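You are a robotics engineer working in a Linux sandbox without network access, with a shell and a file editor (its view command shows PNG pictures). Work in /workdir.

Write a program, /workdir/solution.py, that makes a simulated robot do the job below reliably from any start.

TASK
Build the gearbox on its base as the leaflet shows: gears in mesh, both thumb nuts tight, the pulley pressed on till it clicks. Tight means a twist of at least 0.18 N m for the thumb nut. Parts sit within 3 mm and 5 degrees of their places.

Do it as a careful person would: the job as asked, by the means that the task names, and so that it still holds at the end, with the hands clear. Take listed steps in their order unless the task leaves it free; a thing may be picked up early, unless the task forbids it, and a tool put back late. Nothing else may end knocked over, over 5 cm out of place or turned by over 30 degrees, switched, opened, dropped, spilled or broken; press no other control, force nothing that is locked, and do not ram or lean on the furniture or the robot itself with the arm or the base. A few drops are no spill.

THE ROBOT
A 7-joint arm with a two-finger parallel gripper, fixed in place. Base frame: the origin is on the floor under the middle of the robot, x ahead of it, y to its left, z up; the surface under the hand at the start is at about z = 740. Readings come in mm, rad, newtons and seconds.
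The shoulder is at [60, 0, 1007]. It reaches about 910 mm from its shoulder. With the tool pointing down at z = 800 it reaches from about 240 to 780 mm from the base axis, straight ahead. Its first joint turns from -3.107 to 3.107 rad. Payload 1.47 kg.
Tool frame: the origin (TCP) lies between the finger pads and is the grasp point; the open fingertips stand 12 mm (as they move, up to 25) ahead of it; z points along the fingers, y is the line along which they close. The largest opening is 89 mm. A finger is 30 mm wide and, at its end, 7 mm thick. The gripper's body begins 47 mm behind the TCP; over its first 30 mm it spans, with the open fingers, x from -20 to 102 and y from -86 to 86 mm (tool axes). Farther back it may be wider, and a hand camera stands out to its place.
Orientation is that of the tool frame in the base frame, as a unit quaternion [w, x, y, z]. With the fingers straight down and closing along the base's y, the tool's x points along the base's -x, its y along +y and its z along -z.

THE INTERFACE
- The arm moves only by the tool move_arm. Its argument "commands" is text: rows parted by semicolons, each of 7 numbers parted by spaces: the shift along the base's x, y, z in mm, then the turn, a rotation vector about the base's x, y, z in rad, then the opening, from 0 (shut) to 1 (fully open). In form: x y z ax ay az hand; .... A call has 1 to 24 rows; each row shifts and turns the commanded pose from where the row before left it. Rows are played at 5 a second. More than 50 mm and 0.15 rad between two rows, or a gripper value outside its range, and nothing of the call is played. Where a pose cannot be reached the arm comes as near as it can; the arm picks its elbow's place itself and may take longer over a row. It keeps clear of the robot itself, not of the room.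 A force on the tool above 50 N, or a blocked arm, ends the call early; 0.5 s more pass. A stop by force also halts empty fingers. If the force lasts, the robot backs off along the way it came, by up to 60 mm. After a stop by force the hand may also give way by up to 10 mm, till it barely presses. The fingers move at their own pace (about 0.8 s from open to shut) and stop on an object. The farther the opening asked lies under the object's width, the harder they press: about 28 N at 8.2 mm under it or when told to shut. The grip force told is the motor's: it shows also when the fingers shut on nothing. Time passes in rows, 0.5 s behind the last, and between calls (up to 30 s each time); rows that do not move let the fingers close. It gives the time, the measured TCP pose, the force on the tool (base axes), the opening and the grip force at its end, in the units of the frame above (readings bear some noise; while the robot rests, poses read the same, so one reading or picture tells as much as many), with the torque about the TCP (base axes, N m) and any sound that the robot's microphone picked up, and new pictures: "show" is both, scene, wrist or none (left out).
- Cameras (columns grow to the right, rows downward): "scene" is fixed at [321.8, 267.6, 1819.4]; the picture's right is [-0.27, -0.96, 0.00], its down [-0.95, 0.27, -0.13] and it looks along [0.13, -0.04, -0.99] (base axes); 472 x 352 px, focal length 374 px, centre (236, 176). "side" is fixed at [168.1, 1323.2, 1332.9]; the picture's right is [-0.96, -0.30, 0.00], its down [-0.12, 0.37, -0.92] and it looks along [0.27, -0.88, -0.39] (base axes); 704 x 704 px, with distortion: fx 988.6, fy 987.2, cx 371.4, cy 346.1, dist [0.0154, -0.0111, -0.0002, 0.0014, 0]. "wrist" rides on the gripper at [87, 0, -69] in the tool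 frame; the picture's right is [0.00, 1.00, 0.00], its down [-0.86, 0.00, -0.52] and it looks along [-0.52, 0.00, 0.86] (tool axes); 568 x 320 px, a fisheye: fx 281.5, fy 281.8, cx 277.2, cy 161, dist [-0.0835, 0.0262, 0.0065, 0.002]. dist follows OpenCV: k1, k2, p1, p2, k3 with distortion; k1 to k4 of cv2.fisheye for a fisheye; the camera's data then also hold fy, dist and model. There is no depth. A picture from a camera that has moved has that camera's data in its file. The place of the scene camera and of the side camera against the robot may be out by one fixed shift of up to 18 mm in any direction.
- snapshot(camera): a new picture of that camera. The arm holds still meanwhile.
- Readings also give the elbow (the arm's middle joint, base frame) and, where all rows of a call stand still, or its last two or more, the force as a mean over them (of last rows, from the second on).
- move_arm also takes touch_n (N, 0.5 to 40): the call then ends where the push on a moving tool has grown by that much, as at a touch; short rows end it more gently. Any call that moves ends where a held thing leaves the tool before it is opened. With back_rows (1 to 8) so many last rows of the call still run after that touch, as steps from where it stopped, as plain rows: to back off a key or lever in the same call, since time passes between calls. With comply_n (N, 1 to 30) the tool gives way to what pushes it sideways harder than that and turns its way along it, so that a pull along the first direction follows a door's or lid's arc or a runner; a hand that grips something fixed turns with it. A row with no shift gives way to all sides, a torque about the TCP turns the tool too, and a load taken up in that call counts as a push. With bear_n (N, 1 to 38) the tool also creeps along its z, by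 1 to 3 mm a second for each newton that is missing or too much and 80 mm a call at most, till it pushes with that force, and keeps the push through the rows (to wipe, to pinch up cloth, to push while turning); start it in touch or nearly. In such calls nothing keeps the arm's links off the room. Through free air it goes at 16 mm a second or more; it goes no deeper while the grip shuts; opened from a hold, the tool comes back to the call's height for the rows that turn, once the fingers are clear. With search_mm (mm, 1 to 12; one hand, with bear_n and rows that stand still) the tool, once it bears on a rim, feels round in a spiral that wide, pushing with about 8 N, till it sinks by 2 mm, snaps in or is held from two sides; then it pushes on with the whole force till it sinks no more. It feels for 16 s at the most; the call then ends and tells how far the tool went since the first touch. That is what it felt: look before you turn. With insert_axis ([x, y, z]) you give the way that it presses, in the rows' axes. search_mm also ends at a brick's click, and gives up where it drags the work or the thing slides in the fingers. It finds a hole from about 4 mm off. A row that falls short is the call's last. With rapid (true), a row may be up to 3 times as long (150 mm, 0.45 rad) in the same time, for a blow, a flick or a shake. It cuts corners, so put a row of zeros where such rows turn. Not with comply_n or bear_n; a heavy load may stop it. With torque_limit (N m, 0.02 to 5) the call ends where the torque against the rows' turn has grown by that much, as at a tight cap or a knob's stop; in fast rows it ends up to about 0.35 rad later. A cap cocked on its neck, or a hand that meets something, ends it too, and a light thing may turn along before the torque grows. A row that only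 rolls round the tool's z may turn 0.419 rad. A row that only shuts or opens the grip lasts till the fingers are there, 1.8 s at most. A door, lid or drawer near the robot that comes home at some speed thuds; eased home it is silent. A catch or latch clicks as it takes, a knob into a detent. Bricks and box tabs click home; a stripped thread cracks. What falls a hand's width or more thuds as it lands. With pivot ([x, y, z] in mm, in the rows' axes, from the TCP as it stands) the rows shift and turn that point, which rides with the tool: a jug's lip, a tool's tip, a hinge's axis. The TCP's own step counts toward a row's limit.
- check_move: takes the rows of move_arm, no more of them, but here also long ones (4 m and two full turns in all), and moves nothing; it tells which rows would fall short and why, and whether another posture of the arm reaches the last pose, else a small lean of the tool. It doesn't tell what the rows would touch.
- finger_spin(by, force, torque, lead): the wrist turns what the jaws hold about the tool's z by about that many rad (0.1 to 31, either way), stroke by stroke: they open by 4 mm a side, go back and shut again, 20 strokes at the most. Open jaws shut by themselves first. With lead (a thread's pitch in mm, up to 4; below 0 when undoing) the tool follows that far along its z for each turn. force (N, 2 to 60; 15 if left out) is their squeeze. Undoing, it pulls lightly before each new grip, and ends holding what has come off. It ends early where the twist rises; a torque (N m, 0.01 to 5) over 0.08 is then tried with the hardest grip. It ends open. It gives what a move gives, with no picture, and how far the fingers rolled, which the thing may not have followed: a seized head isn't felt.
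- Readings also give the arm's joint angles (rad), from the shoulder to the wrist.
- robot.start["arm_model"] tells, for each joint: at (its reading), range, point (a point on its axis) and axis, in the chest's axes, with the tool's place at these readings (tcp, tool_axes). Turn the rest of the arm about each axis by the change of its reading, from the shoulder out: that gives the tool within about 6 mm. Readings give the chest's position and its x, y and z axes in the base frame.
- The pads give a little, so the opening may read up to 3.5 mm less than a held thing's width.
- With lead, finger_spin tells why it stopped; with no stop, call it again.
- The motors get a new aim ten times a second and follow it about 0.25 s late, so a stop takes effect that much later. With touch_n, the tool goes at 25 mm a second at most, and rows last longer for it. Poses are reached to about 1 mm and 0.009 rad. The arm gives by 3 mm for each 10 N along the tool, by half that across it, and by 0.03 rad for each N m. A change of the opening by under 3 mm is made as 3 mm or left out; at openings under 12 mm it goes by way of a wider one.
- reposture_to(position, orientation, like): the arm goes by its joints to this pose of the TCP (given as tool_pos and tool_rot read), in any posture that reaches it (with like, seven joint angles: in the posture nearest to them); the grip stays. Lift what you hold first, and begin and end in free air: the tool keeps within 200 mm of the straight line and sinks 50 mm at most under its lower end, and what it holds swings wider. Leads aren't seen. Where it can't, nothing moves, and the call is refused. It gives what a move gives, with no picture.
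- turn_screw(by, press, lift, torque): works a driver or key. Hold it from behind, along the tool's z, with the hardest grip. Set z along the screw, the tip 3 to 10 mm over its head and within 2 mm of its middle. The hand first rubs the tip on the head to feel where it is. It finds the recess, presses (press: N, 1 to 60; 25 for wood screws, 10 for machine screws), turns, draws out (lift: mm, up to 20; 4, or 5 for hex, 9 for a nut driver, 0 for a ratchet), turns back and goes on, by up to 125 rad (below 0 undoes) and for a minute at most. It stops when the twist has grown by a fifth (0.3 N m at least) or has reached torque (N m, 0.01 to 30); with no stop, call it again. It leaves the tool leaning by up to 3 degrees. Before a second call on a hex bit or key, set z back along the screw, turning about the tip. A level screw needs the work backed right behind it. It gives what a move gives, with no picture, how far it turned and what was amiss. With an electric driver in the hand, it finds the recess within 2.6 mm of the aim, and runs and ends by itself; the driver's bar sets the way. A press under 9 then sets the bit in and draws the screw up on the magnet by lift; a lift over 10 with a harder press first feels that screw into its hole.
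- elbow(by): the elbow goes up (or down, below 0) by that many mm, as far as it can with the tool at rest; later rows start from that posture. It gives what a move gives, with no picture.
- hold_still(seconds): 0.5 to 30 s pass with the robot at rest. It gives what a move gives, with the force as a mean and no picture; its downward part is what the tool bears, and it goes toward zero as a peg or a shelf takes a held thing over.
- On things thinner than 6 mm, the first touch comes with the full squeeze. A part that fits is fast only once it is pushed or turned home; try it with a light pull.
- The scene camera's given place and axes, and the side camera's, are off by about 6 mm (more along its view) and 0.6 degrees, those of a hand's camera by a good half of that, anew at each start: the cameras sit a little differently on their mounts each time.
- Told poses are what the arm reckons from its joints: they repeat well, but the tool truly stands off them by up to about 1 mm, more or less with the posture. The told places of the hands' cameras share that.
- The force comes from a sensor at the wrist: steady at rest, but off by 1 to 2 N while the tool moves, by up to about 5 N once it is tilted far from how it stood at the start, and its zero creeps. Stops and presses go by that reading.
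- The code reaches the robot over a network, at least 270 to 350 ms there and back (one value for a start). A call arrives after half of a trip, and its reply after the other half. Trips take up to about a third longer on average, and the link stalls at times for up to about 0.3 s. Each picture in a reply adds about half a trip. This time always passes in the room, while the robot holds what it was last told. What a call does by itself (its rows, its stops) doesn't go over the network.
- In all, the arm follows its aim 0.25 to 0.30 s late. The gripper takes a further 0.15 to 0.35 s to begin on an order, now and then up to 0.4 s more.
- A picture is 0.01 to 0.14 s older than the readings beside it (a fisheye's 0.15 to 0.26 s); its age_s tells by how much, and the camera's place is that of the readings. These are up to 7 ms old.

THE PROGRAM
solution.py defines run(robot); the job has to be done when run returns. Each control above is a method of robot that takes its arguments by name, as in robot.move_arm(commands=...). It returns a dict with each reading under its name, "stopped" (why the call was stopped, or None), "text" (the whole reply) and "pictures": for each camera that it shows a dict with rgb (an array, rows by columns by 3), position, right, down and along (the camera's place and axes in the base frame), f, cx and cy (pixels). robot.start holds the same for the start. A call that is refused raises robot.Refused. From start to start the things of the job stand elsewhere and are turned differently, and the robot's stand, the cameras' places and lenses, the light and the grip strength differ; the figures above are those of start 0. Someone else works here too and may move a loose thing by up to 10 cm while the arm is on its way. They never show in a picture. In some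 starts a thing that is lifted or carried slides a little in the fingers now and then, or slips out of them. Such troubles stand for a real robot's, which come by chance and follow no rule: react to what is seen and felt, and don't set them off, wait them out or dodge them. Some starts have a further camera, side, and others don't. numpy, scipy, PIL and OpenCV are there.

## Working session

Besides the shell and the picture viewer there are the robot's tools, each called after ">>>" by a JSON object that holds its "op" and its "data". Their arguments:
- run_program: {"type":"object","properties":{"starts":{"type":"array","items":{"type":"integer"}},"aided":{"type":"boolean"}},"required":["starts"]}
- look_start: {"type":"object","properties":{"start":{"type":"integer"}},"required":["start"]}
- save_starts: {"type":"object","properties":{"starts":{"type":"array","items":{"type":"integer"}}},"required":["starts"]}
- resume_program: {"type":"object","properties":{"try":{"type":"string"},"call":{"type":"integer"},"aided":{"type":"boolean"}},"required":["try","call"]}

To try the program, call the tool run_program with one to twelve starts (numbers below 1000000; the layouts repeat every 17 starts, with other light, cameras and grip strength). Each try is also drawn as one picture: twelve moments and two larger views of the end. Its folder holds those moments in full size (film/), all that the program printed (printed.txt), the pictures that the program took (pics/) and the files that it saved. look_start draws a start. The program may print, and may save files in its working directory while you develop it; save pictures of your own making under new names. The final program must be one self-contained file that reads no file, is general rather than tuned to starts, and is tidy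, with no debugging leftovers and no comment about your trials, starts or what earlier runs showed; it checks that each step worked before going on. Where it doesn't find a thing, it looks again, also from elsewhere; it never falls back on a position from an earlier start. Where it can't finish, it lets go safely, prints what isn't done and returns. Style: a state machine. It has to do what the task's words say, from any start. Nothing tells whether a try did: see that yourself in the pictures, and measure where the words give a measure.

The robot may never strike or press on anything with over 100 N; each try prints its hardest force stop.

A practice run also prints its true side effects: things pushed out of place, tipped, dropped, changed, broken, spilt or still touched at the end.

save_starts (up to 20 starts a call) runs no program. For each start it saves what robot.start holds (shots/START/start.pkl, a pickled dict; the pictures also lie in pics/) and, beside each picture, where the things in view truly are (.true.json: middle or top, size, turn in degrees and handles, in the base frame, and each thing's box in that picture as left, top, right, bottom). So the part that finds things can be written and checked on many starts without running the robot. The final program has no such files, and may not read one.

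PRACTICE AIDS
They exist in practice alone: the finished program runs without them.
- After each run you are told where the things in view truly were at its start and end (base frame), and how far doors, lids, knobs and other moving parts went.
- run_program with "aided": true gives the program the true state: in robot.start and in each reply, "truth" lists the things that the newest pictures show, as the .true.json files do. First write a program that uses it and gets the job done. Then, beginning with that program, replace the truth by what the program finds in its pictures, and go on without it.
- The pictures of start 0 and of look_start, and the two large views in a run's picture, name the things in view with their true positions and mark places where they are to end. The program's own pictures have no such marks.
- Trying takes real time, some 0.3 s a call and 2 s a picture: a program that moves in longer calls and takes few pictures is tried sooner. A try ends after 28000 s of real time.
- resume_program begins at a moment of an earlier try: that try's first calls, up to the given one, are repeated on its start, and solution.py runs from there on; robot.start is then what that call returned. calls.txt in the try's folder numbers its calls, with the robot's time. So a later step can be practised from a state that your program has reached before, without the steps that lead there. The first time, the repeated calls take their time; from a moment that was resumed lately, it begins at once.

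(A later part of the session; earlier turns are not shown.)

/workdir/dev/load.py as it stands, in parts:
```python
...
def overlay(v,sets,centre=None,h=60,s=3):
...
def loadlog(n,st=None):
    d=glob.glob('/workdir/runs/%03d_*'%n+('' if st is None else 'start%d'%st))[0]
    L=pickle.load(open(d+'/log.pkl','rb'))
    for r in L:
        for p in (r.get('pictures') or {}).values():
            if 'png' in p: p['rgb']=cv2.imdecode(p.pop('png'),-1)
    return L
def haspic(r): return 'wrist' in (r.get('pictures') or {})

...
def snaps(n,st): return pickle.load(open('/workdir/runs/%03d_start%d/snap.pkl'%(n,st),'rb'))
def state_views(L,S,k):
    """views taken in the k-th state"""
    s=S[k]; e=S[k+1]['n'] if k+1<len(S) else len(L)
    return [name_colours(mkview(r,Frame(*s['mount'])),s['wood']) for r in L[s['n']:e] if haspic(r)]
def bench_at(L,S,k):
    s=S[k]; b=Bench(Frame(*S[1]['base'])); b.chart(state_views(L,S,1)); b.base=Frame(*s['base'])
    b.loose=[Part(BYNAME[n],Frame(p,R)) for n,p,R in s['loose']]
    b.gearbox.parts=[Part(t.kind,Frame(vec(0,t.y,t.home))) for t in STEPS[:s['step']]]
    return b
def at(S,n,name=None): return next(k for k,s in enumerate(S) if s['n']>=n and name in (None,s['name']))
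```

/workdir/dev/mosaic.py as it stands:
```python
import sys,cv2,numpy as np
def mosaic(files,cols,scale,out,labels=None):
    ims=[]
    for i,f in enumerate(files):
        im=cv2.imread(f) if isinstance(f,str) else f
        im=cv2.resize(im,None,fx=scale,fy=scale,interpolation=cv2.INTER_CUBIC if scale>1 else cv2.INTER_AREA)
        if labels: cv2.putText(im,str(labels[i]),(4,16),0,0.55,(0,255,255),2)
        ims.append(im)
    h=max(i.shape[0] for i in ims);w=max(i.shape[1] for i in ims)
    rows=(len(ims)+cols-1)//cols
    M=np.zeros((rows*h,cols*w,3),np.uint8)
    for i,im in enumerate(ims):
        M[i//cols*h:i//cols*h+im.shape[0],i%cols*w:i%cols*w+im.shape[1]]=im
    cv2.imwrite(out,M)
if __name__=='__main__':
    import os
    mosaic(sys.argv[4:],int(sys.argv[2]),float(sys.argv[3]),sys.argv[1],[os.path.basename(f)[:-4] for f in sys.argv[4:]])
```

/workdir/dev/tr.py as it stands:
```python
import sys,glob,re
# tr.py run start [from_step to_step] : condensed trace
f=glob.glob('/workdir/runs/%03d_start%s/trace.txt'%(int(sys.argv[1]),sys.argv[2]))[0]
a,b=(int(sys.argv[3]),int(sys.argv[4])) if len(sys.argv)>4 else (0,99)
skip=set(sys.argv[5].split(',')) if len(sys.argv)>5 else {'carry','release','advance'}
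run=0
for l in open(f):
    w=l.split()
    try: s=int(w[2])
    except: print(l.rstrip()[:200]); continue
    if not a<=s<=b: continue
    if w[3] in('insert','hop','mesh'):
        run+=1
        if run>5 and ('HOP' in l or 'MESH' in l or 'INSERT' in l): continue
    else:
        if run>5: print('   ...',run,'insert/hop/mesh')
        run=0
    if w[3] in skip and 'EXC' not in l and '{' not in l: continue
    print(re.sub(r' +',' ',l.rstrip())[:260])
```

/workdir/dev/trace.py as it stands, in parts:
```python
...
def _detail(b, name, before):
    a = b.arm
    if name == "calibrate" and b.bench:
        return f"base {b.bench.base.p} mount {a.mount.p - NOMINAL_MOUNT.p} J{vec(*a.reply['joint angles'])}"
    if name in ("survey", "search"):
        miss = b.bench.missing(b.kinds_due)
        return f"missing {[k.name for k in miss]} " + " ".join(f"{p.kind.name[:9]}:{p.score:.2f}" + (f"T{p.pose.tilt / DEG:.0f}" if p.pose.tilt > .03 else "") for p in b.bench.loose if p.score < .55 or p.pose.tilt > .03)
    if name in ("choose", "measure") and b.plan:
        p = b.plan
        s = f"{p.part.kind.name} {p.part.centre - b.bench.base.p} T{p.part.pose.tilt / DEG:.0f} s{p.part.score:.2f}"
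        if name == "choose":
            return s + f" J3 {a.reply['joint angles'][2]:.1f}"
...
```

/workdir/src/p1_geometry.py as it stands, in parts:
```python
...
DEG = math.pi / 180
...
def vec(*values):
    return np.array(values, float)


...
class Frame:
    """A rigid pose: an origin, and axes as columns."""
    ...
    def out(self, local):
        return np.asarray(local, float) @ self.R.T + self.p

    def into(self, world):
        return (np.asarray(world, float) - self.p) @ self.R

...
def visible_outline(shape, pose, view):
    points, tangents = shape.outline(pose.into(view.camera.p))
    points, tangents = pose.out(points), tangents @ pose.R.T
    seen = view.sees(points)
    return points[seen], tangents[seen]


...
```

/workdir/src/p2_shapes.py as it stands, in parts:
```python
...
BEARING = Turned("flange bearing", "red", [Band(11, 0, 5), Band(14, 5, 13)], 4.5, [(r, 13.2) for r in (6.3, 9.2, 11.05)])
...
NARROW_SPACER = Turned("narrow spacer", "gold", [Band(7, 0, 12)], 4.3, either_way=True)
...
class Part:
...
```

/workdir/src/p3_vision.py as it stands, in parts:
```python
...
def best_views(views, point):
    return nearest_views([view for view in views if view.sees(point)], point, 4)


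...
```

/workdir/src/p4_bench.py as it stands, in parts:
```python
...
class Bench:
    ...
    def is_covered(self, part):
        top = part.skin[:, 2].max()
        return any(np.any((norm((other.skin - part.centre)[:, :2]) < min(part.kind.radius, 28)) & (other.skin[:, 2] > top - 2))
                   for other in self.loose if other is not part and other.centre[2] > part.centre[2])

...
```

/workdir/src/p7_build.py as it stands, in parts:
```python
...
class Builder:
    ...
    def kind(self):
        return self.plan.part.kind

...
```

>>> {"op": "run_program", "data": {"starts": [9,11,13,14], "aided": true}}

```text
start 9: the program ran to its end; ended at 1117 s after 354 calls; force stops 0; side effects: none; picture: runs/020_start9/film.png
truly, at the start (base frame, mm): flange bearing middle [473.0, 397.0, 746.0], turned -160.0 degrees; flange bearing middle [413.0, 251.0, 757.0], turned 152.0 degrees; flange bearing middle [407.0, 352.0, 757.0], turned 94.0 degrees; flange bearing middle [470.0, 266.0, 757.0], turned -89.0 degrees; flange bearing middle [596.0, 380.0, 749.0], turned -89.0 degrees; flange bearing middle [475.0, 171.0, 757.0], turned 165.0 degrees; pinion shaft middle [530.0, 374.0, 779.0], turned 97.0 degrees; plain shaft middle [594.0, 268.0, 787.0], turned -89.0 degrees; hex shaft middle [595.0, 208.0, 794.0], turned -89.0 degrees; double gear middle [430.0, -182.0, 763.0], turned -90.0 degrees; wide spacer middle [438.0, -328.0, 757.0], turned -86.0 degrees; output gear middle [576.0, -371.0, 752.0], turned -175.0 degrees; narrow spacer middle [592.0, -272.0, 757.0], turned -21.0 degrees; long standoff middle [578.0, -135.0, 775.0], turned 160.0 degrees; long standoff middle [592.0, -206.0, 775.0], turned -90.0 degrees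; bearing plate middle [520.0, -230.0, 764.0], turned -90.0 degrees
truly, at the end (base frame, mm): flange bearing middle [535.0, 59.0, 764.0], turned -176.0 degrees; flange bearing middle [413.0, 251.0, 757.0], turned 152.0 degrees; flange bearing middle [440.0, 41.0, 746.0], turned 167.0 degrees; flange bearing middle [535.0, 20.0, 764.0], turned -88.0 degrees; flange bearing middle [596.0, 380.0, 749.0], turned -89.0 degrees; flange bearing middle [535.0, -18.0, 764.0], turned 166.0 degrees; pinion shaft middle [535.0, 59.0, 797.0], turned 107.0 degrees; plain shaft middle [535.0, 20.0, 793.0], turned -81.0 degrees; hex shaft middle [535.0, -18.0, 800.0], turned -79.0 degrees; double gear middle [535.0, 20.0, 784.0], turned 12.0 degrees; wide spacer middle [535.0, -19.0, 778.0], turned -80.0 degrees; output gear middle [576.0, -371.0, 752.0], turned -175.0 degrees; narrow spacer middle [579.0, -217.0, 757.0], turned -12.0 degrees; long standoff middle [578.0, -135.0, 775.0], turned 160.0 degrees; long standoff middle [592.0, -206.0, 775.0], turned -90.0 degrees; bearing plate middle [520.0, -230.0, 764.0], turned -90.0 degrees
Not done: narrow spacer not fitted, output gear not fitted, long standoff not fitted, long standoff not fitted, bearing plate not fitted, flange bearing not fitted, flange bearing not fitted, flange bearing not fitted, thumb nut not fitted, thumb nut not fitted, pulley not fitted

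start 11: the program ran to its end; ended at 1420 s after 448 calls; force stops 0; side effects: none; picture: runs/020_start11/film.png
truly, at the start (base frame, mm): flange bearing middle [564.0, 402.0, 746.0], turned 171.0 degrees; flange bearing middle [470.0, 196.0, 757.0], turned 117.0 degrees; flange bearing middle [552.0, 330.0, 757.0], turned 47.0 degrees; flange bearing middle [632.0, 400.0, 746.0], turned 78.0 degrees; flange bearing middle [560.0, 279.0, 757.0], turned 3.0 degrees; flange bearing middle [509.0, 259.0, 757.0], turned -91.0 degrees; pinion shaft middle [576.0, 322.0, 767.0], turned -69.0 degrees; plain shaft middle [642.0, 270.0, 787.0], turned -90.0 degrees; hex shaft middle [642.0, 210.0, 794.0], turned -90.0 degrees; double gear middle [434.0, -251.0, 763.0], turned -30.0 degrees; wide spacer middle [674.0, -334.0, 746.0], turned 51.0 degrees; output gear middle [444.0, -347.0, 758.0], turned 98.0 degrees; narrow spacer middle [621.0, -252.0, 757.0], turned -91.0 degrees; long standoff middle [623.0, -156.0, 775.0], turned -91.0 degrees; long standoff middle [622.0, -204.0, 775.0], turned -91.0 degrees; bearing plate middle [550.0, -226.0, 764.0], turned -91.0 degrees
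truly, at the end (base frame, mm): flange bearing middle [578.0, 156.0, 746.0], turned -178.0 degrees; flange bearing middle [585.0, -18.0, 764.0], turned 117.0 degrees; flange bearing middle [585.0, 20.0, 817.0], turned 10.0 degrees; flange bearing middle [585.0, 59.0, 817.0], turned 79.0 degrees; flange bearing middle [585.0, 59.0, 764.0], turned 7.0 degrees; flange bearing middle [585.0, 20.0, 764.0], turned -94.0 degrees; pinion shaft middle [585.0, 59.0, 797.0], turned -173.0 degrees; plain shaft middle [585.0, 20.0, 793.0], turned -93.0 degrees; hex shaft middle [585.0, -19.0, 800.0], turned 76.0 degrees; double gear middle [585.0, 20.0, 784.0], turned -12.0 degrees; wide spacer middle [585.0, -18.0, 778.0], turned 116.0 degrees; output gear middle [585.0, -19.0, 796.0], turned -44.0 degrees; narrow spacer middle [585.0, 20.0, 802.0], turned -82.0 degrees; long standoff middle [585.0, -59.0, 786.0], turned -101.0 degrees; long standoff middle [585.0, 101.0, 786.0], turned -115.0 degrees; bearing plate middle [585.0, 21.0, 813.0], turned -90.0 degrees
Not done: flange bearing not fitted, thumb nut not fitted, thumb nut not fitted, pulley not fitted

start 13: the program ran to its end; ended at 1354 s after 423 calls; force stops 0; side effects: none; picture: runs/020_start13/film.png
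truly, at the start (base frame, mm): flange bearing middle [494.0, 324.0, 757.0], turned 74.0 degrees; flange bearing middle [495.0, 404.0, 746.0], turned -23.0 degrees; flange bearing middle [460.0, 270.0, 757.0], turned -90.0 degrees; flange bearing middle [561.0, 295.0, 757.0], turned 178.0 degrees; flange bearing middle [460.0, 210.0, 757.0], turned -90.0 degrees; flange bearing middle [518.0, 210.0, 757.0], turned -90.0 degrees; pinion shaft middle [642.0, 330.0, 791.0], turned -90.0 degrees; plain shaft middle [642.0, 270.0, 787.0], turned -90.0 degrees; hex shaft middle [642.0, 210.0, 794.0], turned -90.0 degrees; double gear middle [478.0, -168.0, 763.0], turned -94.0 degrees; wide spacer middle [430.0, -372.0, 746.0], turned -8.0 degrees; output gear middle [690.0, -334.0, 752.0], turned -104.0 degrees; narrow spacer middle [634.0, -251.0, 757.0], turned -94.0 degrees; long standoff middle [641.0, -155.0, 775.0], turned -94.0 degrees; long standoff middle [633.0, -190.0, 775.0], turned -42.0 degrees; bearing plate middle [564.0, -222.0, 764.0], turned -94.0 degrees
truly, at the end (base frame, mm): flange bearing middle [585.0, 59.0, 764.0], turned 75.0 degrees; flange bearing middle [500.0, 387.0, 746.0], turned -19.0 degrees; flange bearing middle [460.0, 270.0, 757.0], turned -90.0 degrees; flange bearing middle [585.0, -18.0, 764.0], turned 176.0 degrees; flange bearing middle [460.0, 210.0, 757.0], turned -90.0 degrees; flange bearing middle [585.0, 20.0, 765.0], turned -86.0 degrees; pinion shaft middle [585.0, 59.0, 797.0], turned -113.0 degrees; plain shaft middle [585.0, 16.0, 794.0], turned -119.0 degrees; hex shaft middle [585.0, -18.0, 800.0], turned -86.0 degrees; double gear middle [590.0, 38.0, 794.0], turned -36.0 degrees; wide spacer middle [585.0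, -18.0, 778.0], turned 21.0 degrees; output gear middle [690.0, -334.0, 752.0], turned -104.0 degrees; narrow spacer middle [634.0, -251.0, 757.0], turned -94.0 degrees; long standoff middle [641.0, -155.0, 775.0], turned -94.0 degrees; long standoff middle [633.0, -190.0, 775.0], turned -42.0 degrees; bearing plate middle [564.0, -222.0, 764.0], turned -94.0 degrees
Not done: double gear not fitted, narrow spacer not fitted, output gear not fitted, long standoff not fitted, long standoff not fitted, bearing plate not fitted, flange bearing not fitted, flange bearing not fitted, flange bearing not fitted, thumb nut not fitted, thumb nut not fitted, pulley not fitted

start 14: the program ran to its end; ended at 1113 s after 365 calls; force stops 0; side effects: none; picture: runs/020_start14/film.png
truly, at the start (base frame, mm): flange bearing middle [594.0, 352.0, 746.0], turned -135.0 degrees; flange bearing middle [457.0, 312.0, 757.0], turned 67.0 degrees; flange bearing middle [468.0, 252.0, 757.0], turned 129.0 degrees; flange bearing middle [518.0, 220.0, 757.0], turned -90.0 degrees; flange bearing middle [459.0, 183.0, 757.0], turned 149.0 degrees; flange bearing middle [533.0, 350.0, 746.0], turned 177.0 degrees; pinion shaft middle [532.0, 134.0, 790.0], turned -47.0 degrees; plain shaft middle [642.0, 220.0, 787.0], turned -90.0 degrees; hex shaft middle [642.0, 160.0, 794.0], turned -90.0 degrees; double gear middle [456.0, -205.0, 763.0], turned -97.0 degrees; wide spacer middle [700.0, -340.0, 746.0], turned 60.0 degrees; output gear middle [684.0, -423.0, 752.0], turned 30.0 degrees; narrow spacer middle [627.0, -307.0, 757.0], turned 169.0 degrees; long standoff middle [642.0, -184.0, 775.0], turned 102.0 degrees; long standoff middle [642.0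, -256.0, 775.0], turned -90.0 degrees; bearing plate middle [570.0, -280.0, 764.0], turned -90.0 degrees
truly, at the end (base frame, mm): flange bearing middle [585.0, -29.0, 817.0], turned -135.0 degrees; flange bearing middle [585.0, 9.0, 764.0], turned 67.0 degrees; flange bearing middle [585.0, -68.0, 764.0], turned 127.0 degrees; flange bearing middle [585.0, -29.0, 764.0], turned -90.0 degrees; flange bearing middle [585.0, -68.0, 817.0], turned 147.0 degrees; flange bearing middle [585.0, 9.0, 817.0], turned 173.0 degrees; pinion shaft middle [585.0, 9.0, 797.0], turned -52.0 degrees; plain shaft middle [585.0, -29.0, 793.0], turned -85.0 degrees; hex shaft middle [585.0, -68.0, 800.0], turned 38.0 degrees; double gear middle [584.0, -29.0, 784.0], turned -81.0 degrees; wide spacer middle [585.0, -67.0, 778.0], turned 123.0 degrees; output gear middle [585.0, -68.0, 796.0], turned 157.0 degrees; narrow spacer middle [585.0, -29.0, 802.0], turned -121.0 degrees; long standoff middle [585.0, -109.0, 786.0], turned 84.0 degrees; long standoff middle [584.0, 51.0, 786.0], turned -79.0 degrees; bearing plate middle [585.0, -29.0, 813.0], turned -90.0 degrees
The gearbox is built.
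```

```bash
cd /workdir/dev; python3 odd.py 20 9 | grep -v " hop " | cut -c1-200; python3 odd.py 20 11 | grep -v " hop "| cut -c1-200
```

```text
== 020_start9
#15 0 survey ->CHOOSE missing [] be:0.68T15 cpu26
#42 0 recover ->INSPEC last [0.3 38.4 18.4]
#45 0 inspect ->ADVANC z -0.0 s0.84 views 2 |true [0.2 0.8 0.7] T0 cpu3
#55 1 recover ->INSPEC last [-0.1 -0.1 18.3]
#58 1 inspect ->ADVANC z -0.2 s0.84 views 2 |true [0.4 0. 0.7] T0 cpu3
#68 2 recover ->SEARCH last [-18.5 13.7 78.3]
#71 2 search ->CHOOSE missing []
#78 2 measure ->APPROA bearing [-35.7 43.4 0. ] T61 s0.57 c9.1 w28 sl60 h-0 t1 o38.0 False |true [1. 0.6 1.1] T59 cpu4
#85 2 carry EXC Dropped() stopped in row 16: the held thing left the tool; the commanded pose is now the measured one [0. -0.3 0.5] 0.0
#86 2 recover ->SEARCH last [-107.8 7.1 5.2]
#89 2 search ->CHOOSE missing []
#117 3 recover ->SEARCH last [-4.7 324.5 57.6]
#120 3 search ->CHOOSE missing []
#147 4 recover ->SEARCH last [15.6 65. 123.8]
#150 4 search ->SURVEY missing ['plain shaft']
#155 4 survey ->CHOOSE missing []
#174 4 measure ->APPROA plain shaft [11.7 108.3 -2.1] T61 s0.56 c10.0 w8 sl45 h76 t24 o14.0 True |true [0.7 0.9 -1.7] T64 cpu14
#183 4 align ->INSERT dheld [0.6 0.4 2. ] dbase [-0.2 0.4 0. ]/0.74 [0.6 0.3 2. ]0/0.56 [0.7 0.2 2.3]0/0.58 |true [0.7 -0.6 0.1] T3
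#196 5 recover ->SEARCH last [45.4 131.2 58.4]
#199 5 search ->CHOOSE missing []
#225 6 recover ->INSPEC last [0.4 -38.1 97.9]
#228 6 inspect ->ADVANC z -2.1 s0.44 views 2 |true [0.5 -0.2 0.2] T0
#240 7 recover ->INSPEC last [0.1 -0.4 90.1]
#243 7 inspect ->CHOOSE z 52.7 s0.51 views 2 cpu3
#247 7 measure ->APPROA double gear [-4.2 -0.5 73.7] T21 s0.59 c2.2 w28 sl10 h10 t11 o38.0 True |true [0.3 -0.3 0.5] T21
#268 8 recover ->SEARCH last [34.2 -174.8 58.3]
#271 8 search ->CHOOSE missing []
#280 8 approach ->MEASUR shift [0. 0. 0.] 0.35/T8/z749.8 0.33/T0/z751.0
#285 8 approach ->MEASUR shift [0. 0. 0.] 0.33/T11/z749.5 0.33/T0/z751.0
#290 8 approach ->MEASUR shift [0. 0. 0.] 0.34/T9/z750.2 0.34/T0/z751.0
#295 8 approach ->MEASUR shift [0. 0. 0.] 0.35/T9/z750.2 0.34/T0/z751.0
#300 8 approach ->MEASUR shift [0. 0. 0.] 0.32/T12/z749.8 0.33/T0/z751.0
#305 8 approach ->MEASUR shift [0. 0. 0.] 0.32/T7/z750.7 0.32/T0/z751.0
#310 8 approach ->MEASUR shift [0. 0. 0.] 0.33/T11/z749.7 0.31/T0/z751.0
#315 8 approach ->MEASUR shift [0. 0. 0.] 0.35/T10/z750.3 0.33/T0/z751.0
#321 8 grasp ->SEARCH opening 88.9 F[0. 0.4 0.3]
#325 8 search ->CHOOSE missing []
#334 8 approach ->MEASUR shift [0. 0. 0.] 0.33/T11/z750.3 0.33/T0/z751.0
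#339 8 approach ->MEASUR shift [0. 0. 0.] 0.34/T9/z750.1 0.31/T0/z751.0
#344 8 approach ->MEASUR shift [0. 0. 0.] 0.34/T11/z750.4 0.32/T0/z751.0
#349 8 approach ->FINISH shift [0. 0. 0.] 0.34/T9/z750.1 0.32/T0/z751.0
END 354 calls [] 11 left
== 020_start11
#15 0 survey ->CHOOSE missing [] output ge:0.61T13 be:0.55 pinion sh:0.67T87 thumb nut:0.66T47 cpu37
#42 0 recover ->INSPEC last [0. 38.1 18.7]
#45 0 inspect ->ADVANC z -0.2 s0.89 views 2 |true [0.1 1.1 0.2] T0 cpu3
#55 1 recover ->SEARCH last [-45.2 141.5 58.2]
#58 1 search ->CHOOSE missing []
#84 2 recover ->SEARCH last [-3.9 45.9 84.6]
#87 2 search ->CHOOSE missing []
#106 3 measure ->APPROA pinion shaft [-9.3 302. 3. ] T89 s0.58 c10.9 w28 sl60 h183 t30 o38.0 True |true [0.2 0.4 1.7] T85 cpu9
#116 3 recover ->SEARCH last [6.5 233.2 66.3]
#119 3 search ->CHOOSE missing []
#126 3 measure ->APPROA pinion shaft [16.9 254.2 -1.2] T97 s0.44 c8.2 w12 sl30 h-50 t67 o22.0 True |true [1.1 -0.4 0.8] T101 cpu8
#141 3 verify ->INSPEC z -0.1 s0.24 views 0 |true [-0. 0.6 -0.3] T0
#141 3 inspect ->ADVANC z 0.4 s0.79 views 2 |true [0. 1.2 -0.3] T0 cpu5
#151 4 recover ->INSPEC last [0.3 -1.1 77.7]
#154 4 inspect ->ADVANC z 0.5 s0.72 views 2 |true [0.1 0.7 -0.3] T0 cpu5
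#164 5 recover ->SEARCH last [14.2 18.6 131.6]
#167 5 search ->CHOOSE missing []
#174 5 measure ->APPROA hex shaft [80.2 77.4 -12.3] T98 s0.63 c13.1 w11.0 sl105 h-1 t7 o21.0 False |true [0. 0.5 -1.1] T98 cpu10
#181 5 carry ->SET_DO
#182 5 set_down ->CHOOSE
#188 5 measure ->APPROA hex shaft [-116.6 0.2 -15.1] T95 s0.70 c11.0 w11.0 sl60 h91 t35 o21.0 True |true [-0.3 0.6 -0.2] T94 cpu11
#221 7 recover ->INSPEC last [0.6 -0.2 89.8]
#224 7 inspect ->ADVANC z -0.1 s0.51 views 2 |true [-0. 0.9 -0.3] T0 cpu3
#239 9 measure ->APPROA output gear [-140.9 -366.3 -4.7] T13 s0.61 c1.1 w22 sl0 h-91 t13 o32.0 True |true [-0.1 0.1 0.4] T13 cpu3
9 mesh 34.3/22.0
#266 10 recover ->INSPEC last [-0.7 80.1 112.8]
#269 10 inspect ->CHOOSE z 4.5 s0.45 views 2 |true [1.2 -14.2 -0.3] T0 cpu6
#293 11 recover ->INSPEC last [0.6 -80.3 99.4]
#296 11 inspect ->ADVANC z -0.6 s0.59 views 2 |true [0.2 0.8 -0.3] T0 cpu5
#298 12 measure ->APPROA bearing plate [-35.6 -246.4 1.2] T1 s0.85 c1.5 w56 sl0 h89 t1 o66.0 True |true [0.7 1.2 0.5] T0
#306 12 recover ->SEARCH last [-16. -109.2 98.7]
#309 12 search ->CHOOSE missing []
#316 12 measure ->APPROA bearing plate [-51.4 -150.1 -2.5] T10 s0.86 c2.7 w56 sl0 h120 t10 o66.0 True |true [0.5 0.2 -0.9] T10
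#339 13 recover ->SEARCH last [-13.2 147.8 78.5]
#342 13 search ->CHOOSE missing []
#371 15 measure ->APPROA pulley [8.4 159.1 -3.8] T0 s0.73 c6.8 w32 sl10 h40 t10 o42.0 False
#377 15 carry ->SET_DO
#378 15 set_down ->CHOOSE
#384 15 measure ->APPROA thumb nut [9.8 216.3 -3.8] T0 s0.72 c6.7 w28.2 sl10 h20 t10 o38.2 False
#390 15 carry ->SET_DO
#391 15 set_down ->CHOOSE
#395 15 choose ->SURVEY thumb nut [9.8 216.3 -3.8] T0 s0.72 J3 0.2
#395 15 survey ->CHOOSE missing []
#412 15 choose ->SURVEY thumb nut [9.8 216.3 -3.8] T0 s0.72 J3 0.1
#412 15 survey ->CHOOSE missing []
#429 15 choose ->SURVEY thumb nut [9.8 216.3 -3.8] T0 s0.72 J3 0.2
#429 15 survey ->CHOOSE missing []
#446 15 choose ->SURVEY thumb nut [9.8 216.3 -3.8] T0 s0.72 J3 0.4
#446 15 survey ->FINISH missing []
END 448 calls [] 4 left
```

```bash
cd /workdir/dev; export OMP_NUM_THREADS=1 OPENBLAS_NUM_THREADS=1; python3 tr.py 20 9 8 8 | cut -c1-200 | sed -n '6,10p;24,32p'; cat > t3.py <<'E'
from load import *
ims=[];names=[]
n,st=20,9
L=loadlog(n,st);S=snaps(n,st)
for c,nm in [(276,'measure'),(280,'approach'),(320,'approach'),(334,'approach')]:
    k=at(S,c,nm);P=Part(NARROW_SPACER,Frame(*S[k+1]['part'][1:]))
    for v in state_views(L,S,k)[:1]:
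        ims.append(overlay(v,[visible_outline(P.kind,P.pose,v)[0]],P.centre,80,3));names.append(f"#{c} {nm}")
n,st=20,11
L=loadlog(n,st);S=snaps(n,st)
for c in (365,412):
    k=at(S,c,'choose');b=bench_at(L,S,k)
    for p in b.loose: print(p.kind.name,b.base.into(p.centre),p.pose.tilt/DEG,b.is_covered(p))
P=[p for p in b.loose if p.kind is BEARING][0]
for v in best_views(state_views(L,S,k+1),P.centre)[:2]+state_views(L,S,at(S,371,'measure'))[:2]:
    ims.append(overlay(v,[visible_outline(P.kind,P.pose,v)[0]],P.centre,80,3));names.append("11")
mosaic(ims,4,1,'/workdir/view/a.png',names)
E
python3 t3.py
```

```text
 872 #268 8 recover ->SEARCH last [ 34.2 -174.8 58.3]
 877 #271 8 search ->CHOOSE missing [] flange be:0.68T15 narrow sp:0.54 cpu3
 890 #276 8 choose ->MEASUR narrow spacer [ 44.2 -236.2 -4.8] T0 s0.54 J3 0.2
 899 #278 8 measure ->APPROA narrow spacer [ 44.4 -236.2 -4.8] T0 s0.77 c2.2 w14 sl0 h40 t0 o20.0 True |true [-0.1 -0.4 0. ] T0
 906 #280 8 approach ->MEASUR shift [0. 0. 0.] 0.35/T8/z749.8 0.33/T0/z751.0
 1005 #315 8 approach ->MEASUR shift [0. 0. 0.] 0.35/T10/z750.3 0.33/T0/z751.0
 1014 #318 8 measure ->APPROA narrow spacer [ 43.9 -236.6 -4.8] T0 s0.61 c4.1 w14 sl20 h40 t20 o20.0 True |true [0.4 0. 0. ] T0
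 1019 #320 8 approach ->GRASP shift [0.2 0. 0. ] 0.46/T2/z750.1 0.46/T0/z751.0
 1025 #321 8 grasp ->SEARCH opening 88.9 F[0. 0.4 0.3]
 1033 #325 8 search ->CHOOSE missing [] flange be:0.68T15
 1047 #330 8 choose ->MEASUR narrow spacer [ 44.4 -236.9 -4.8] T0 s0.64 J3 0.8
 1055 #332 8 measure ->APPROA narrow spacer [ 44.1 -236.6 -4.8] T0 s0.81 c4.2 w14 sl0 h40 t0 o20.0 True |true [ 0.2 -0.4 0. ] T0
 1062 #334 8 approach ->MEASUR shift [0. 0. 0.] 0.33/T11/z750.3 0.33/T0/z751.0
 1071 #337 8 measure ->APPROA narrow spacer [ 44.2 -237.2 -4.8] T0 s0.75 c4.2 w14 sl0 h40 t0 o20.0 True |true [0.1 0.2 0. ] T0
thumb nut [  8.84 216.34  -3.85] 0.0 False
thumb nut [-131.58  358.59  -10.96] 47.12795544415823 False
pulley [  6.45 156.34  -3.85] 0.0 False
flange bearing [ -7.71 134.79 -15.77] 176.2537718640675 True
thumb nut [-130.05  358.69  -10.96] 47.12795544415823 False
flange bearing [ -7.12 134.37 -15.77] 176.2537718640675 False
pulley [-120.2   -60.62  -15.04] 0.18383216254847662 False
thumb nut [-120.62   29.71  -14.85] 0.1678338673655171 False
```

View /workdir/view/a.png

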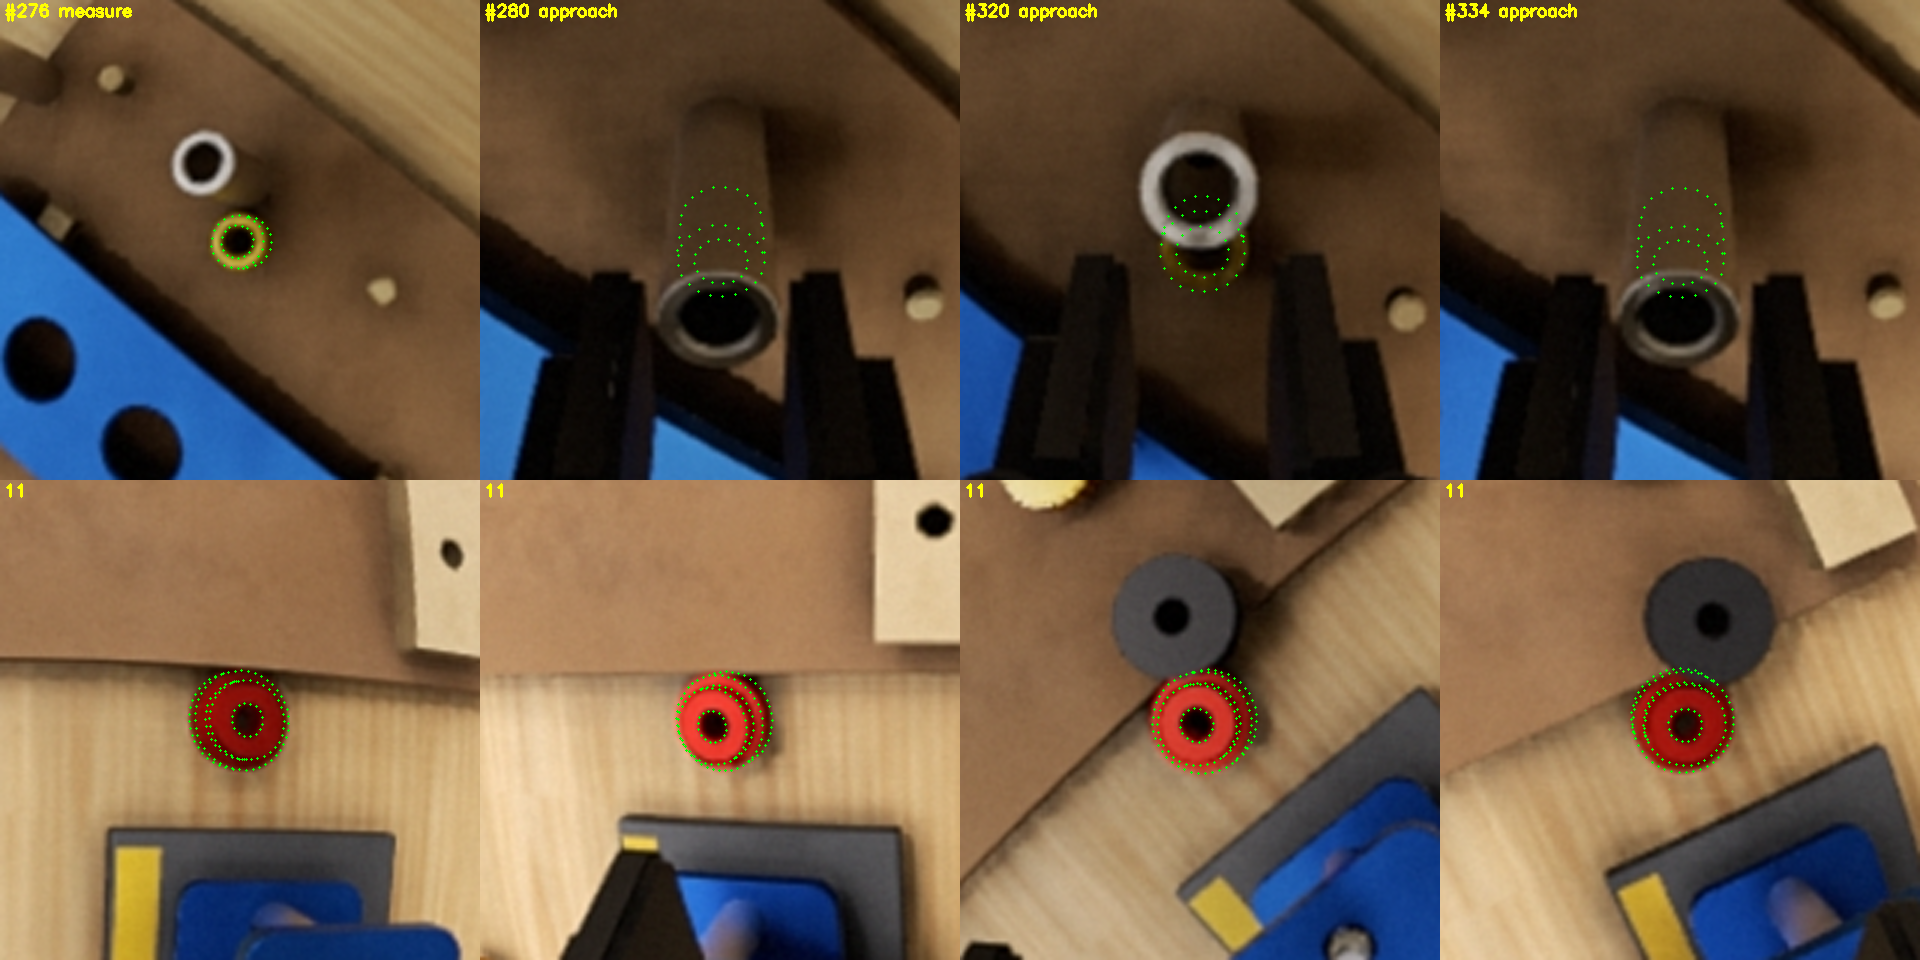

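```bash
cd /workdir/dev; export OMP_NUM_THREADS=1 OPENBLAS_NUM_THREADS=1; python3 odd.py 20 13 | grep -v " hop " | cut -c1-190 | tail -n +8 | head -70; python3 - <<'E'
from load import *
L=loadlog(20,9)
for r in L[320:325]: print(r['tool_pos'],r['opening'],r['contact_force'],r['stopped'])
E
```

```text
#124 3 choose ->SURVEY pinion shaft [55.6 309.4 27.2] T0 s0.58 J3 0.1
#124 3 survey ->CHOOSE missing []
#143 3 measure ->SEARCH pinion shaft [56.3 134.3 -9.1] T95 s0.39 c15.7 w78 sl90 h-101 t5 o88.0 False |true [-1.5 -1.7 -2.7] T101 cpu6
#147 3 search ->SURVEY missing ['pinion shaft']
#152 3 survey ->CHOOSE missing []
#172 3 measure ->APPROA pinion shaft [55.5 132.8 -10.8] T101 s0.42 c15.2 w12 sl105 h-16 t19 o22.0 False |true [-0.6 -0.4 -1. ] T101 cpu8
#179 3 carry ->SET_DO
#180 3 set_down ->CHOOSE
#190 3 measure ->APPROA pinion shaft [-120.6 -57.1 -11.1] T105 s0.40 c10.4 w28 sl60 h90 t45 o38.0 True |true [-0. -0.1 -0.8] T101 cpu8
#200 3 align ->INSERT dheld [-0.3 -0. 1.8] dbase [-0.3 0.3 0. ]/0.72 [-0.2 -0.1 1.3]-0/0.36 [-0.3 -0.2 1.8]-0/0.46 |true [-0.1 0.5 0.5] T3
#213 4 recover ->SET_DO last [57. 250.9 23.2]
#214 4 set_down ->CHOOSE
#240 5 recover ->SEARCH last [31.7 90.1 119.5]
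#243 5 search ->CHOOSE missing []
#269 6 recover ->SEARCH last [-100.8 -270.5 21.5]
#272 6 search ->CHOOSE missing []
#300 7 recover ->INSPEC last [0. 0.6 90.3]
#303 7 inspect ->SEARCH z 45.3 s0.24 views 2 |true [4.8 17.2 9.2] T69
#305 7 search ->SURVEY missing ['double gear']
#310 7 survey ->CHOOSE missing ['double gear']
#327 7 choose ->SURVEY double gear [-107.5 -189. 0.2] T0 s0.55 J3 0.6
#327 7 survey ->CHOOSE missing ['double gear']
#344 7 choose ->SURVEY double gear [-107.5 -189. 0.2] T0 s0.55 J3 0.6
#344 7 survey EXC Bumped() None [0. 0.3 -0.6]
#360 7 recover ->SEARCH last [19.2 -311.5 117.4]
#363 7 search EXC Bumped() None [0.3 0.6 -0.9]
#364 7 recover ->SEARCH last [20.5 -308.2 127.9]
#367 7 search EXC Bumped() None [0.6 0.4 -0.7]
#368 7 recover ->SEARCH last [21. -306.2 137.6]
#371 7 search EXC Bumped() None [0.1 0.2 -0.9]
#372 7 recover ->SEARCH last [30.1 -301.5 131.5]
#375 7 search EXC Bumped() None [0.4 0.6 -0.7]
#376 7 recover ->SEARCH last [34.2 -297.4 134.3]
#379 7 search EXC Bumped() None [0.4 0.3 -0.6]
#380 7 recover ->SEARCH last [37.9 -294.7 135.7]
#383 7 search EXC Bumped() None [0.4 0.3 -0.7]
#384 7 recover ->SEARCH last [41.9 -292.1 136.7]
#387 7 search EXC Bumped() None [0.5 0.5 -0.9]
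#391 7 recover ->SEARCH last [-51.8 -364.5 117.8]
#394 7 search EXC Bumped() None [0.5 0.5 -0.9]
#397 7 recover ->SEARCH last [-134.2 -388.7 117.4]
#400 7 search EXC Bumped() None [0.4 0.3 -0.7]
#403 7 recover ->SEARCH last [-229.3 -409. 118.3]
#406 7 search EXC Bumped() None [0.3 0.3 -0.5]
#409 7 recover ->SEARCH last [-333.4 -412. 118. ]
#412 7 search ->CHOOSE missing ['double gear']
#417 7 choose ->SURVEY double gear [-107.5 -189. 0.2] T0 s0.55 J3 -0.4
#421 7 survey ->FINISH missing ['double gear']
END 423 calls [] 12 left
[565.8, -227.5, 800.7] 20.5 [-0.1, 0.4, 0.6] None
[571.5, -222.9, 779.5] 20.5 [-0.1, -0.1, 1.1] stopped in row 4: the force on the tool changed by as much as was asked; the commanded pose now lies on the row's line, as far along as the tool got
[572.4, -223.4, 779.6] 20.5 [-0.3, 0.3, 1.2] stopped in row 4: the force on the tool changed by as much as was asked; the commanded pose now lies on the row's line, as far along as the tool got
[571.5, -222.8, 876.7] 20.5 [0.0, 0.1, 0.5] None
[571.6, -222.8, 876.4] 88.9 [0.0, 0.4, 0.3] None
```

```bash
cd /workdir/dev; python3 odd.py 20 14 | grep -v " hop \|search ->CHOOSE\|recover" | cut -c1-170
```

```text
== 020_start14
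#15 0 survey ->CHOOSE missing [] cpu28
#74 1 insert ->RELEAS h -3.6/-5.0 F[1. -1.8 -0.7] off[-0. -0.1 0. ] stops 3
#102 3 inspect ->ADVANC z 0.0 s0.75 views 2 |true [-0.4 0.8 -1. ] T0 cpu6
#113 4 set_down ->CHOOSE
#148 5 measure ->APPROA hex shaft [52.2 137.8 -1.9] T114 s0.63 c13.1 w8 sl60 h90 t57 o18.0 True |true [-0.6 0.9 -1.2] T114 cpu10
#157 5 insert ->HOP h 8.1/-4.0 F[0. 0. 0.9] off[0. 0. 0.] stops 1
#211 9 insert ->MESH h 34.3/22.0 F[0.5 0.3 1.2] off[0. 0. 0.] turn -5.4 stops 1
9 mesh 34.3/22.0
#213 9 insert ->MESH h 34.6/22.0 F[0.4 0.3 0.5] off[0. 0. 0.] turn -0.1 stops 1
9 mesh 34.6/22.0
#214 9 insert ->MESH h 34.5/22.0 F[0.3 0.2 0.8] off[0. 0. 0.] turn 5.1 stops 1
9 mesh 34.5/22.0
#215 9 insert ->MESH h 34.6/22.0 F[0.1 0.2 0.3] off[0. 0. 0.] turn 10.4 stops 1
9 mesh 34.6/22.0
#216 9 insert ->MESH h 34.8/22.0 F[0.2 0. 0.4] off[0. 0. 0.] turn 15.7 stops 1
9 mesh 34.3/22.0
#219 9 insert ->MESH h 34.3/22.0 F[-0.1 0.3 0.8] off[0. 0. 0.] turn -39.7 stops 1
9 mesh 34.3/22.0
#220 9 insert ->MESH h 34.5/22.0 F[0. 0.3 0.8] off[0. 0. 0.] turn -34.5 stops 1
9 mesh 34.5/22.0
#221 9 insert ->MESH h 34.6/22.0 F[0. -0.1 0.4] off[0. 0. 0.] turn -29.2 stops 1
9 mesh 34.6/22.0
#222 9 insert ->MESH h 34.6/22.0 F[0.2 0.4 0.7] off[0. 0. 0.] turn -23.9 stops 1
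9 mesh 34.6/22.0
#223 9 insert ->MESH h 34.7/22.0 F[0.3 0.1 0.5] off[0. 0. 0.] turn -18.7 stops 1
9 mesh 34.7/22.0
#224 9 insert ->MESH h 34.6/22.0 F[0.3 0.2 0.6] off[0. 0. 0.] turn -13.4 stops 1
9 mesh 34.6/22.0
#225 9 insert ->MESH h 34.5/22.0 F[0.1 -0.3 0.7] off[0. 0. 0.] turn -8.1 stops 1
9 mesh 34.5/22.0
#226 9 insert ->MESH h 34.3/22.0 F[0.2 0.2 0.6] off[0. 0. 0.] turn -2.9 stops 1
9 mesh 34.3/22.0
#227 9 insert ->MESH h 34.0/22.0 F[0.1 -0.1 0.7] off[0. 0. 0.] turn 2.4 stops 1
9 mesh 34.0/22.0
#255 11 inspect ->ADVANC z -1.0 s0.57 views 2 |true [-0.2 0.9 -1. ] T0 cpu5
#321 15 inspect ->ADVANC z -0.1 s0.80 views 2 |true [-0.5 0.8 -1.5] T0 cpu4
#357 18 press ->VERIFY None:882.6:None None:866.5:None 14:866.5:None 20:865.4:snap None:865.5:None None:863.1:None {'snap'}
END 365 calls [] 0 left
```

```bash
cd /workdir/dev; export OMP_NUM_THREADS=1 OPENBLAS_NUM_THREADS=1; for f in ../runs/0{15,17,18,19,20}_*/trace.txt; do echo -n "$(basename $(dirname $f)): "; grep -E " (7|9) insert" $f | awk '{printf "%s:%s ", $3, $7}' | sed 's,/[0-9.]*,,g' | cut -c1-150; echo; done | grep -v '^$'; python3 - <<'E'
from load import *
L=loadlog(20,14)
for i in range(196,234):
    r=L[i]
    T=[(t['name'],{k:v for k,v in t.items() if k in('turn','yaw','tilt','turned')},t['centre'][2]) for t in r.get('truth') or [] if t['name'] in('hex shaft','output gear','double gear')]
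    if haspic(r) or 215<i<220: print(i,r['tag'],r['tool_pos'],r['contact_force'],r['torque'],T if haspic(r) else '')
E
```

```text
015_start0: 7:10.6 9:36.0 9:36.6 9:36.2 9:36.0 9:35.2 9:36.1 9:36.2 9:36.3 9:36.2 9:35.6 9:36.0 9:36.1 9:36.4 9:36.3 9:35.9 9:22.0 
015_start11: 7:10.1 9:36.2 9:36.0 9:35.9 9:35.7 9:35.7 9:36.1 9:36.4 9:36.1 9:36.0 9:21.9 
015_start7: 7:9.6 9:35.9 9:36.1 9:36.0 9:35.4 9:35.2 9:36.0 9:36.2 9:36.0 9:35.9 9:35.1 9:35.8 9:36.0 9:36.2 9:36.1 9:35.8 9:22.1 
017_start0: 7:10.1 9:35.3 9:35.2 9:22.2 
017_start3: 7:9.9 9:36.0 9:36.0 9:22.0 
017_start4: 7:10.1 9:35.8 9:21.9 
017_start5: 7:9.7 9:35.5 9:35.4 9:21.9 
018_start10: 7:9.9 9:35.8 9:22.0 
018_start34: 7:9.9 9:35.7 9:22.6 
018_start39: 7:9.9 9:36.0 9:36.2 9:35.9 9:36.2 9:36.0 9:22.0 
018_start8: 7:9.6 9:35.2 9:22.1 
019_start1: 7:46.2 7:46.3 7:46.2 7:46.1 7:46.1 7:46.0 7:46.0 7:46.2 7:46.3 7:46.2 7:46.3 7:46.0 7:46.2 7:46.0 7:46.1 7:45.5 7:45.5 7:45.5 7:45.5 7:45.5 7:45.5 7:4
019_start12: 7:9.9 
019_start2: 7:10.2 9:35.8 9:21.4 
019_start6: 7:10.3 9:21.5 
020_start11: 9:35.7 9:21.7 
020_start13: 
020_start14: 7:9.3 9:34.3 9:34.6 9:34.5 9:34.6 9:34.8 9:34.3 9:34.5 9:34.6 9:34.6 9:34.7 9:34.6 9:34.5 9:34.3 9:34.0 9:22.0 
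020_start9: 7:9.7 
196 8 carry [585.0, -30.1, 869.0] [-0.9, 0.3, 0.9] [-0.02, -0.17, 0.0] [('hex shaft', {'yaw': 73.0, 'tilt': 0}, 800.0), ('double gear', {'yaw': -81.0, 'tilt': 0}, 784.0), ('output gear', {'yaw': 30.0, 'tilt': 0}, 752.0)]
200 8 release [584.6, -30.3, 873.8] [-0.7, 0.6, 0.6] [-0.07, -0.13, -0.01] [('hex shaft', {'yaw': 73.0, 'tilt': 0}, 800.0), ('double gear', {'yaw': -81.0, 'tilt': 0}, 784.0), ('output gear', {'yaw': 30.0, 'tilt': 0}, 752.0)]
201 9 choose [573.6, -88.5, 880.3] [-0.5, 0.8, 0.5] [-0.11, -0.09, -0.02] [('hex shaft', {'yaw': 73.0, 'tilt': 0}, 800.0), ('double gear', {'yaw': -81.0, 'tilt': 0}, 784.0), ('output gear', {'yaw': 30.0, 'tilt': 0}, 752.0)]
202 9 choose [596.8, -89.0, 880.4] [-0.8, 0.8, 0.6] [-0.13, -0.12, -0.04] [('hex shaft', {'yaw': 73.0, 'tilt': 0}, 800.0), ('double gear', {'yaw': -81.0, 'tilt': 0}, 784.0), ('output gear', {'yaw': 30.0, 'tilt': 0}, 752.0)]
203 9 measure [613.0, -434.5, 880.4] [-0.7, 0.9, 0.7] [-0.1, -0.1, -0.02] [('hex shaft', {'yaw': 73.0, 'tilt': 0}, 800.0), ('double gear', {'yaw': -81.0, 'tilt': 0}, 784.0), ('output gear', {'yaw': 30.0, 'tilt': 0}, 752.0)]
204 9 measure [658.2, -356.4, 880.3] [-0.9, 0.9, 0.7] [-0.07, -0.12, -0.03] [('hex shaft', {'yaw': 73.0, 'tilt': 0}, 800.0), ('double gear', {'yaw': -81.0, 'tilt': 0}, 784.0), ('output gear', {'yaw': 30.0, 'tilt': 0}, 752.0)]
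205 9 approach [673.2, -416.5, 802.3] [-0.5, 0.8, 0.8] [-0.08, -0.07, -0.02] [('hex shaft', {'yaw': 73.0, 'tilt': 0}, 800.0), ('double gear', {'yaw': -81.0, 'tilt': 0}, 784.0), ('output gear', {'yaw': 30.0, 'tilt': 0}, 752.0)]
210 9 carry [585.1, -78.8, 894.0] [-0.7, 0.4, 0.6] [-0.08, -0.12, -0.02] [('hex shaft', {'yaw': 73.0, 'tilt': 0}, 800.0), ('double gear', {'yaw': -81.0, 'tilt': 0}, 784.0), ('output gear', {'yaw': 149.0, 'tilt': 0}, 867.0)]
216 9 insert [587.9, -76.9, 836.9] [-0.5, 0.4, 1.0] [-0.08, -0.11, 0.0] 
217 9 mesh [580.0, -76.0, 836.5] [-0.9, 1.0, 4.5] [-0.07, -0.08, -0.01] 
218 9 mesh [579.5, -75.6, 836.4] [-0.2, 0.8, 2.0] [-0.09, -0.17, -0.03] 
219 9 insert [579.7, -75.6, 836.4] [-0.8, 0.7, 1.4] [-0.1, -0.13, -0.03] 
231 9 release [586.8, -77.2, 874.5] [-0.7, 0.7, 0.1] [-0.1, -0.12, -0.02] [('hex shaft', {'yaw': 37.0, 'tilt': 0}, 800.0), ('double gear', {'yaw': -82.0, 'tilt': 0}, 784.0), ('output gear', {'yaw': 157.0, 'tilt': 0}, 796.0)]
232 10 measure [649.9, -308.6, 879.8] [-0.7, 0.9, 0.9] [-0.15, -0.09, -0.05] [('hex shaft', {'yaw': 37.0, 'tilt': 0}, 800.0), ('double gear', {'yaw': -82.0, 'tilt': 0}, 784.0), ('output gear', {'yaw': 157.0, 'tilt': 0}, 796.0)]
233 10 measure [588.1, -306.1, 880.3] [-0.7, 0.5, 0.6] [-0.06, -0.1, -0.05] [('hex shaft', {'yaw': 37.0, 'tilt': 0}, 800.0), ('double gear', {'yaw': -82.0, 'tilt': 0}, 784.0), ('output gear', {'yaw': 157.0, 'tilt': 0}, 796.0)]
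```

```bash
cd /workdir/dev; export OMP_NUM_THREADS=1 OPENBLAS_NUM_THREADS=1; cat > t3.py <<'E'
from load import *
n,st=20,13
L=loadlog(n,st);S=snaps(n,st)
for i in list(range(309,361,3))+[358,359,363,367,390]:
    r=L[i];print(i,r['tag'],r['call'],r['tool_pos'],vec(*r['joint angles']),r['text'][:100].replace('\n',' ') if i>357 else '')
ims=[];names=[]
k=at(S,303,'inspect');base=Frame(*S[k]['base'])
V=state_views(L,S,k)+state_views(L,S,k+1)
for v in V:
    ims.append(overlay(v,[],base.out((5,18,30)),70,3));names.append("")
    m=v.colours['white'];v.image=np.dstack([m*255.]*3);ims.append(overlay(v,[],base.out((5,18,30)),70,3));names.append("")
mosaic(ims[:12],6,.7,'/workdir/view/a.png',names)
E
python3 t3.py
```

```text
309 7 search move_arm [663.1, -57.3, 880.5] [-0.76  0.73  0.76  1.49 -0.15  1.13 -1.65] 
312 7 survey move_arm [455.4, -235.4, 879.8] [-1.45  0.25  0.81  2.1   0.17  1.   -2.04] 
315 7 survey move_arm [470.6, 63.2, 880.3] [-1.19 -0.12  1.17  2.37  0.59  0.92 -1.98] 
318 7 survey move_arm [470.0, 362.7, 879.6] [-0.28  0.4   0.97  2.1  -0.09  0.6  -0.88] 
321 7 survey move_arm [630.3, 113.3, 880.3] [-0.63  0.61  0.85  1.76 -0.12  0.92 -1.38] 
324 7 survey move_arm [630.1, -186.5, 880.4] [-0.95  0.77  0.75  1.41 -0.17  1.24 -1.84] 
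327 7 survey move_arm [472.1, -394.4, 880.0] [-1.4   0.6   0.65  1.62 -0.02  1.13 -1.86] 
330 7 survey move_arm [500.2, -101.7, 881.0] [-1.31  0.25  0.98  2.14  0.15  0.99 -1.99] 
333 7 survey move_arm [500.9, 197.8, 880.0] [-0.82  0.24  1.16  2.25  0.18  0.7  -1.39] 
336 7 survey move_arm [660.4, 348.0, 880.2] [-0.01  0.87  0.7   1.27 -0.25  0.98 -1.  ] 
339 7 survey move_arm [660.3, 48.3, 880.3] [-0.65  0.68  0.79  1.61 -0.13  1.01 -1.49] 
342 7 survey move_arm [645.5, -249.8, 880.5] [-0.94  0.83  0.65  1.27 -0.13  1.23 -1.71] 
345 7 survey move_arm [426.3, -363.8, 880.3] [-1.49  0.41  0.66  1.87  0.09  1.06 -1.96] 
348 7 survey move_arm [455.4, -72.1, 880.6] [-1.32 -0.03  0.97  2.33  0.42  1.   -2.18] 
351 7 survey move_arm [455.3, 228.3, 880.2] [-1.21 -0.22  1.59  2.33  0.78  0.83 -1.73] 
354 7 survey move_arm [615.5, 178.1, 880.3] [-2.13 -0.69  2.1   1.73  1.02  1.22 -1.94] 
357 7 survey move_arm [615.2, -121.9, 880.1] [-2.73 -0.79  2.09  1.57  0.96  1.47 -2.4 ] 
360 7 recover move_arm [604.8, -289.9, 880.2] [-3.07 -1.27  1.62  1.21  1.48  1.91 -2.48] time: 1238.9 tool_pos: [604.8, -289.9, 880.2] tool_rot: [-0.112, 0.756, 0.632, 0.131] contact_force:
358 7 survey move_arm [615.4, -221.6, 879.7] [-3.02 -0.91  2.13  1.32  0.98  1.59 -2.49] time: 1235.6 tool_pos: [615.4, -221.6, 879.7] tool_rot: [-0.124, 0.696, 0.697, 0.122] contact_force:
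359 7 survey move_arm [604.4, -290.7, 880.2] [-3.06 -1.27  1.62  1.22  1.48  1.91 -2.49] time: 1237.6 tool_pos: [604.4, -290.7, 880.2] tool_rot: [-0.109, 0.757, 0.631, 0.129] contact_force:
363 7 search move_arm [605.7, -287.4, 890.7] [-3.06 -1.26  1.61  1.21  1.47  1.92 -2.48] time: 1243.0 tool_pos: [605.7, -287.4, 890.7] tool_rot: [-0.108, 0.756, 0.632, 0.13] contact_force: 
367 7 search move_arm [606.2, -285.4, 900.4] [-3.06 -1.24  1.61  1.2   1.46  1.93 -2.48] time: 1248.2 tool_pos: [606.2, -285.4, 900.4] tool_rot: [-0.108, 0.754, 0.635, 0.13] contact_force: 
390 7 search move_arm [533.4, -343.7, 880.6] [-3.06 -1.25  1.57  1.45  1.46  1.89 -2.5 ] time: 1281.0 tool_pos: [533.4, -343.7, 880.6] tool_rot: [-0.095, 0.823, 0.541, 0.146] contact_force:
```

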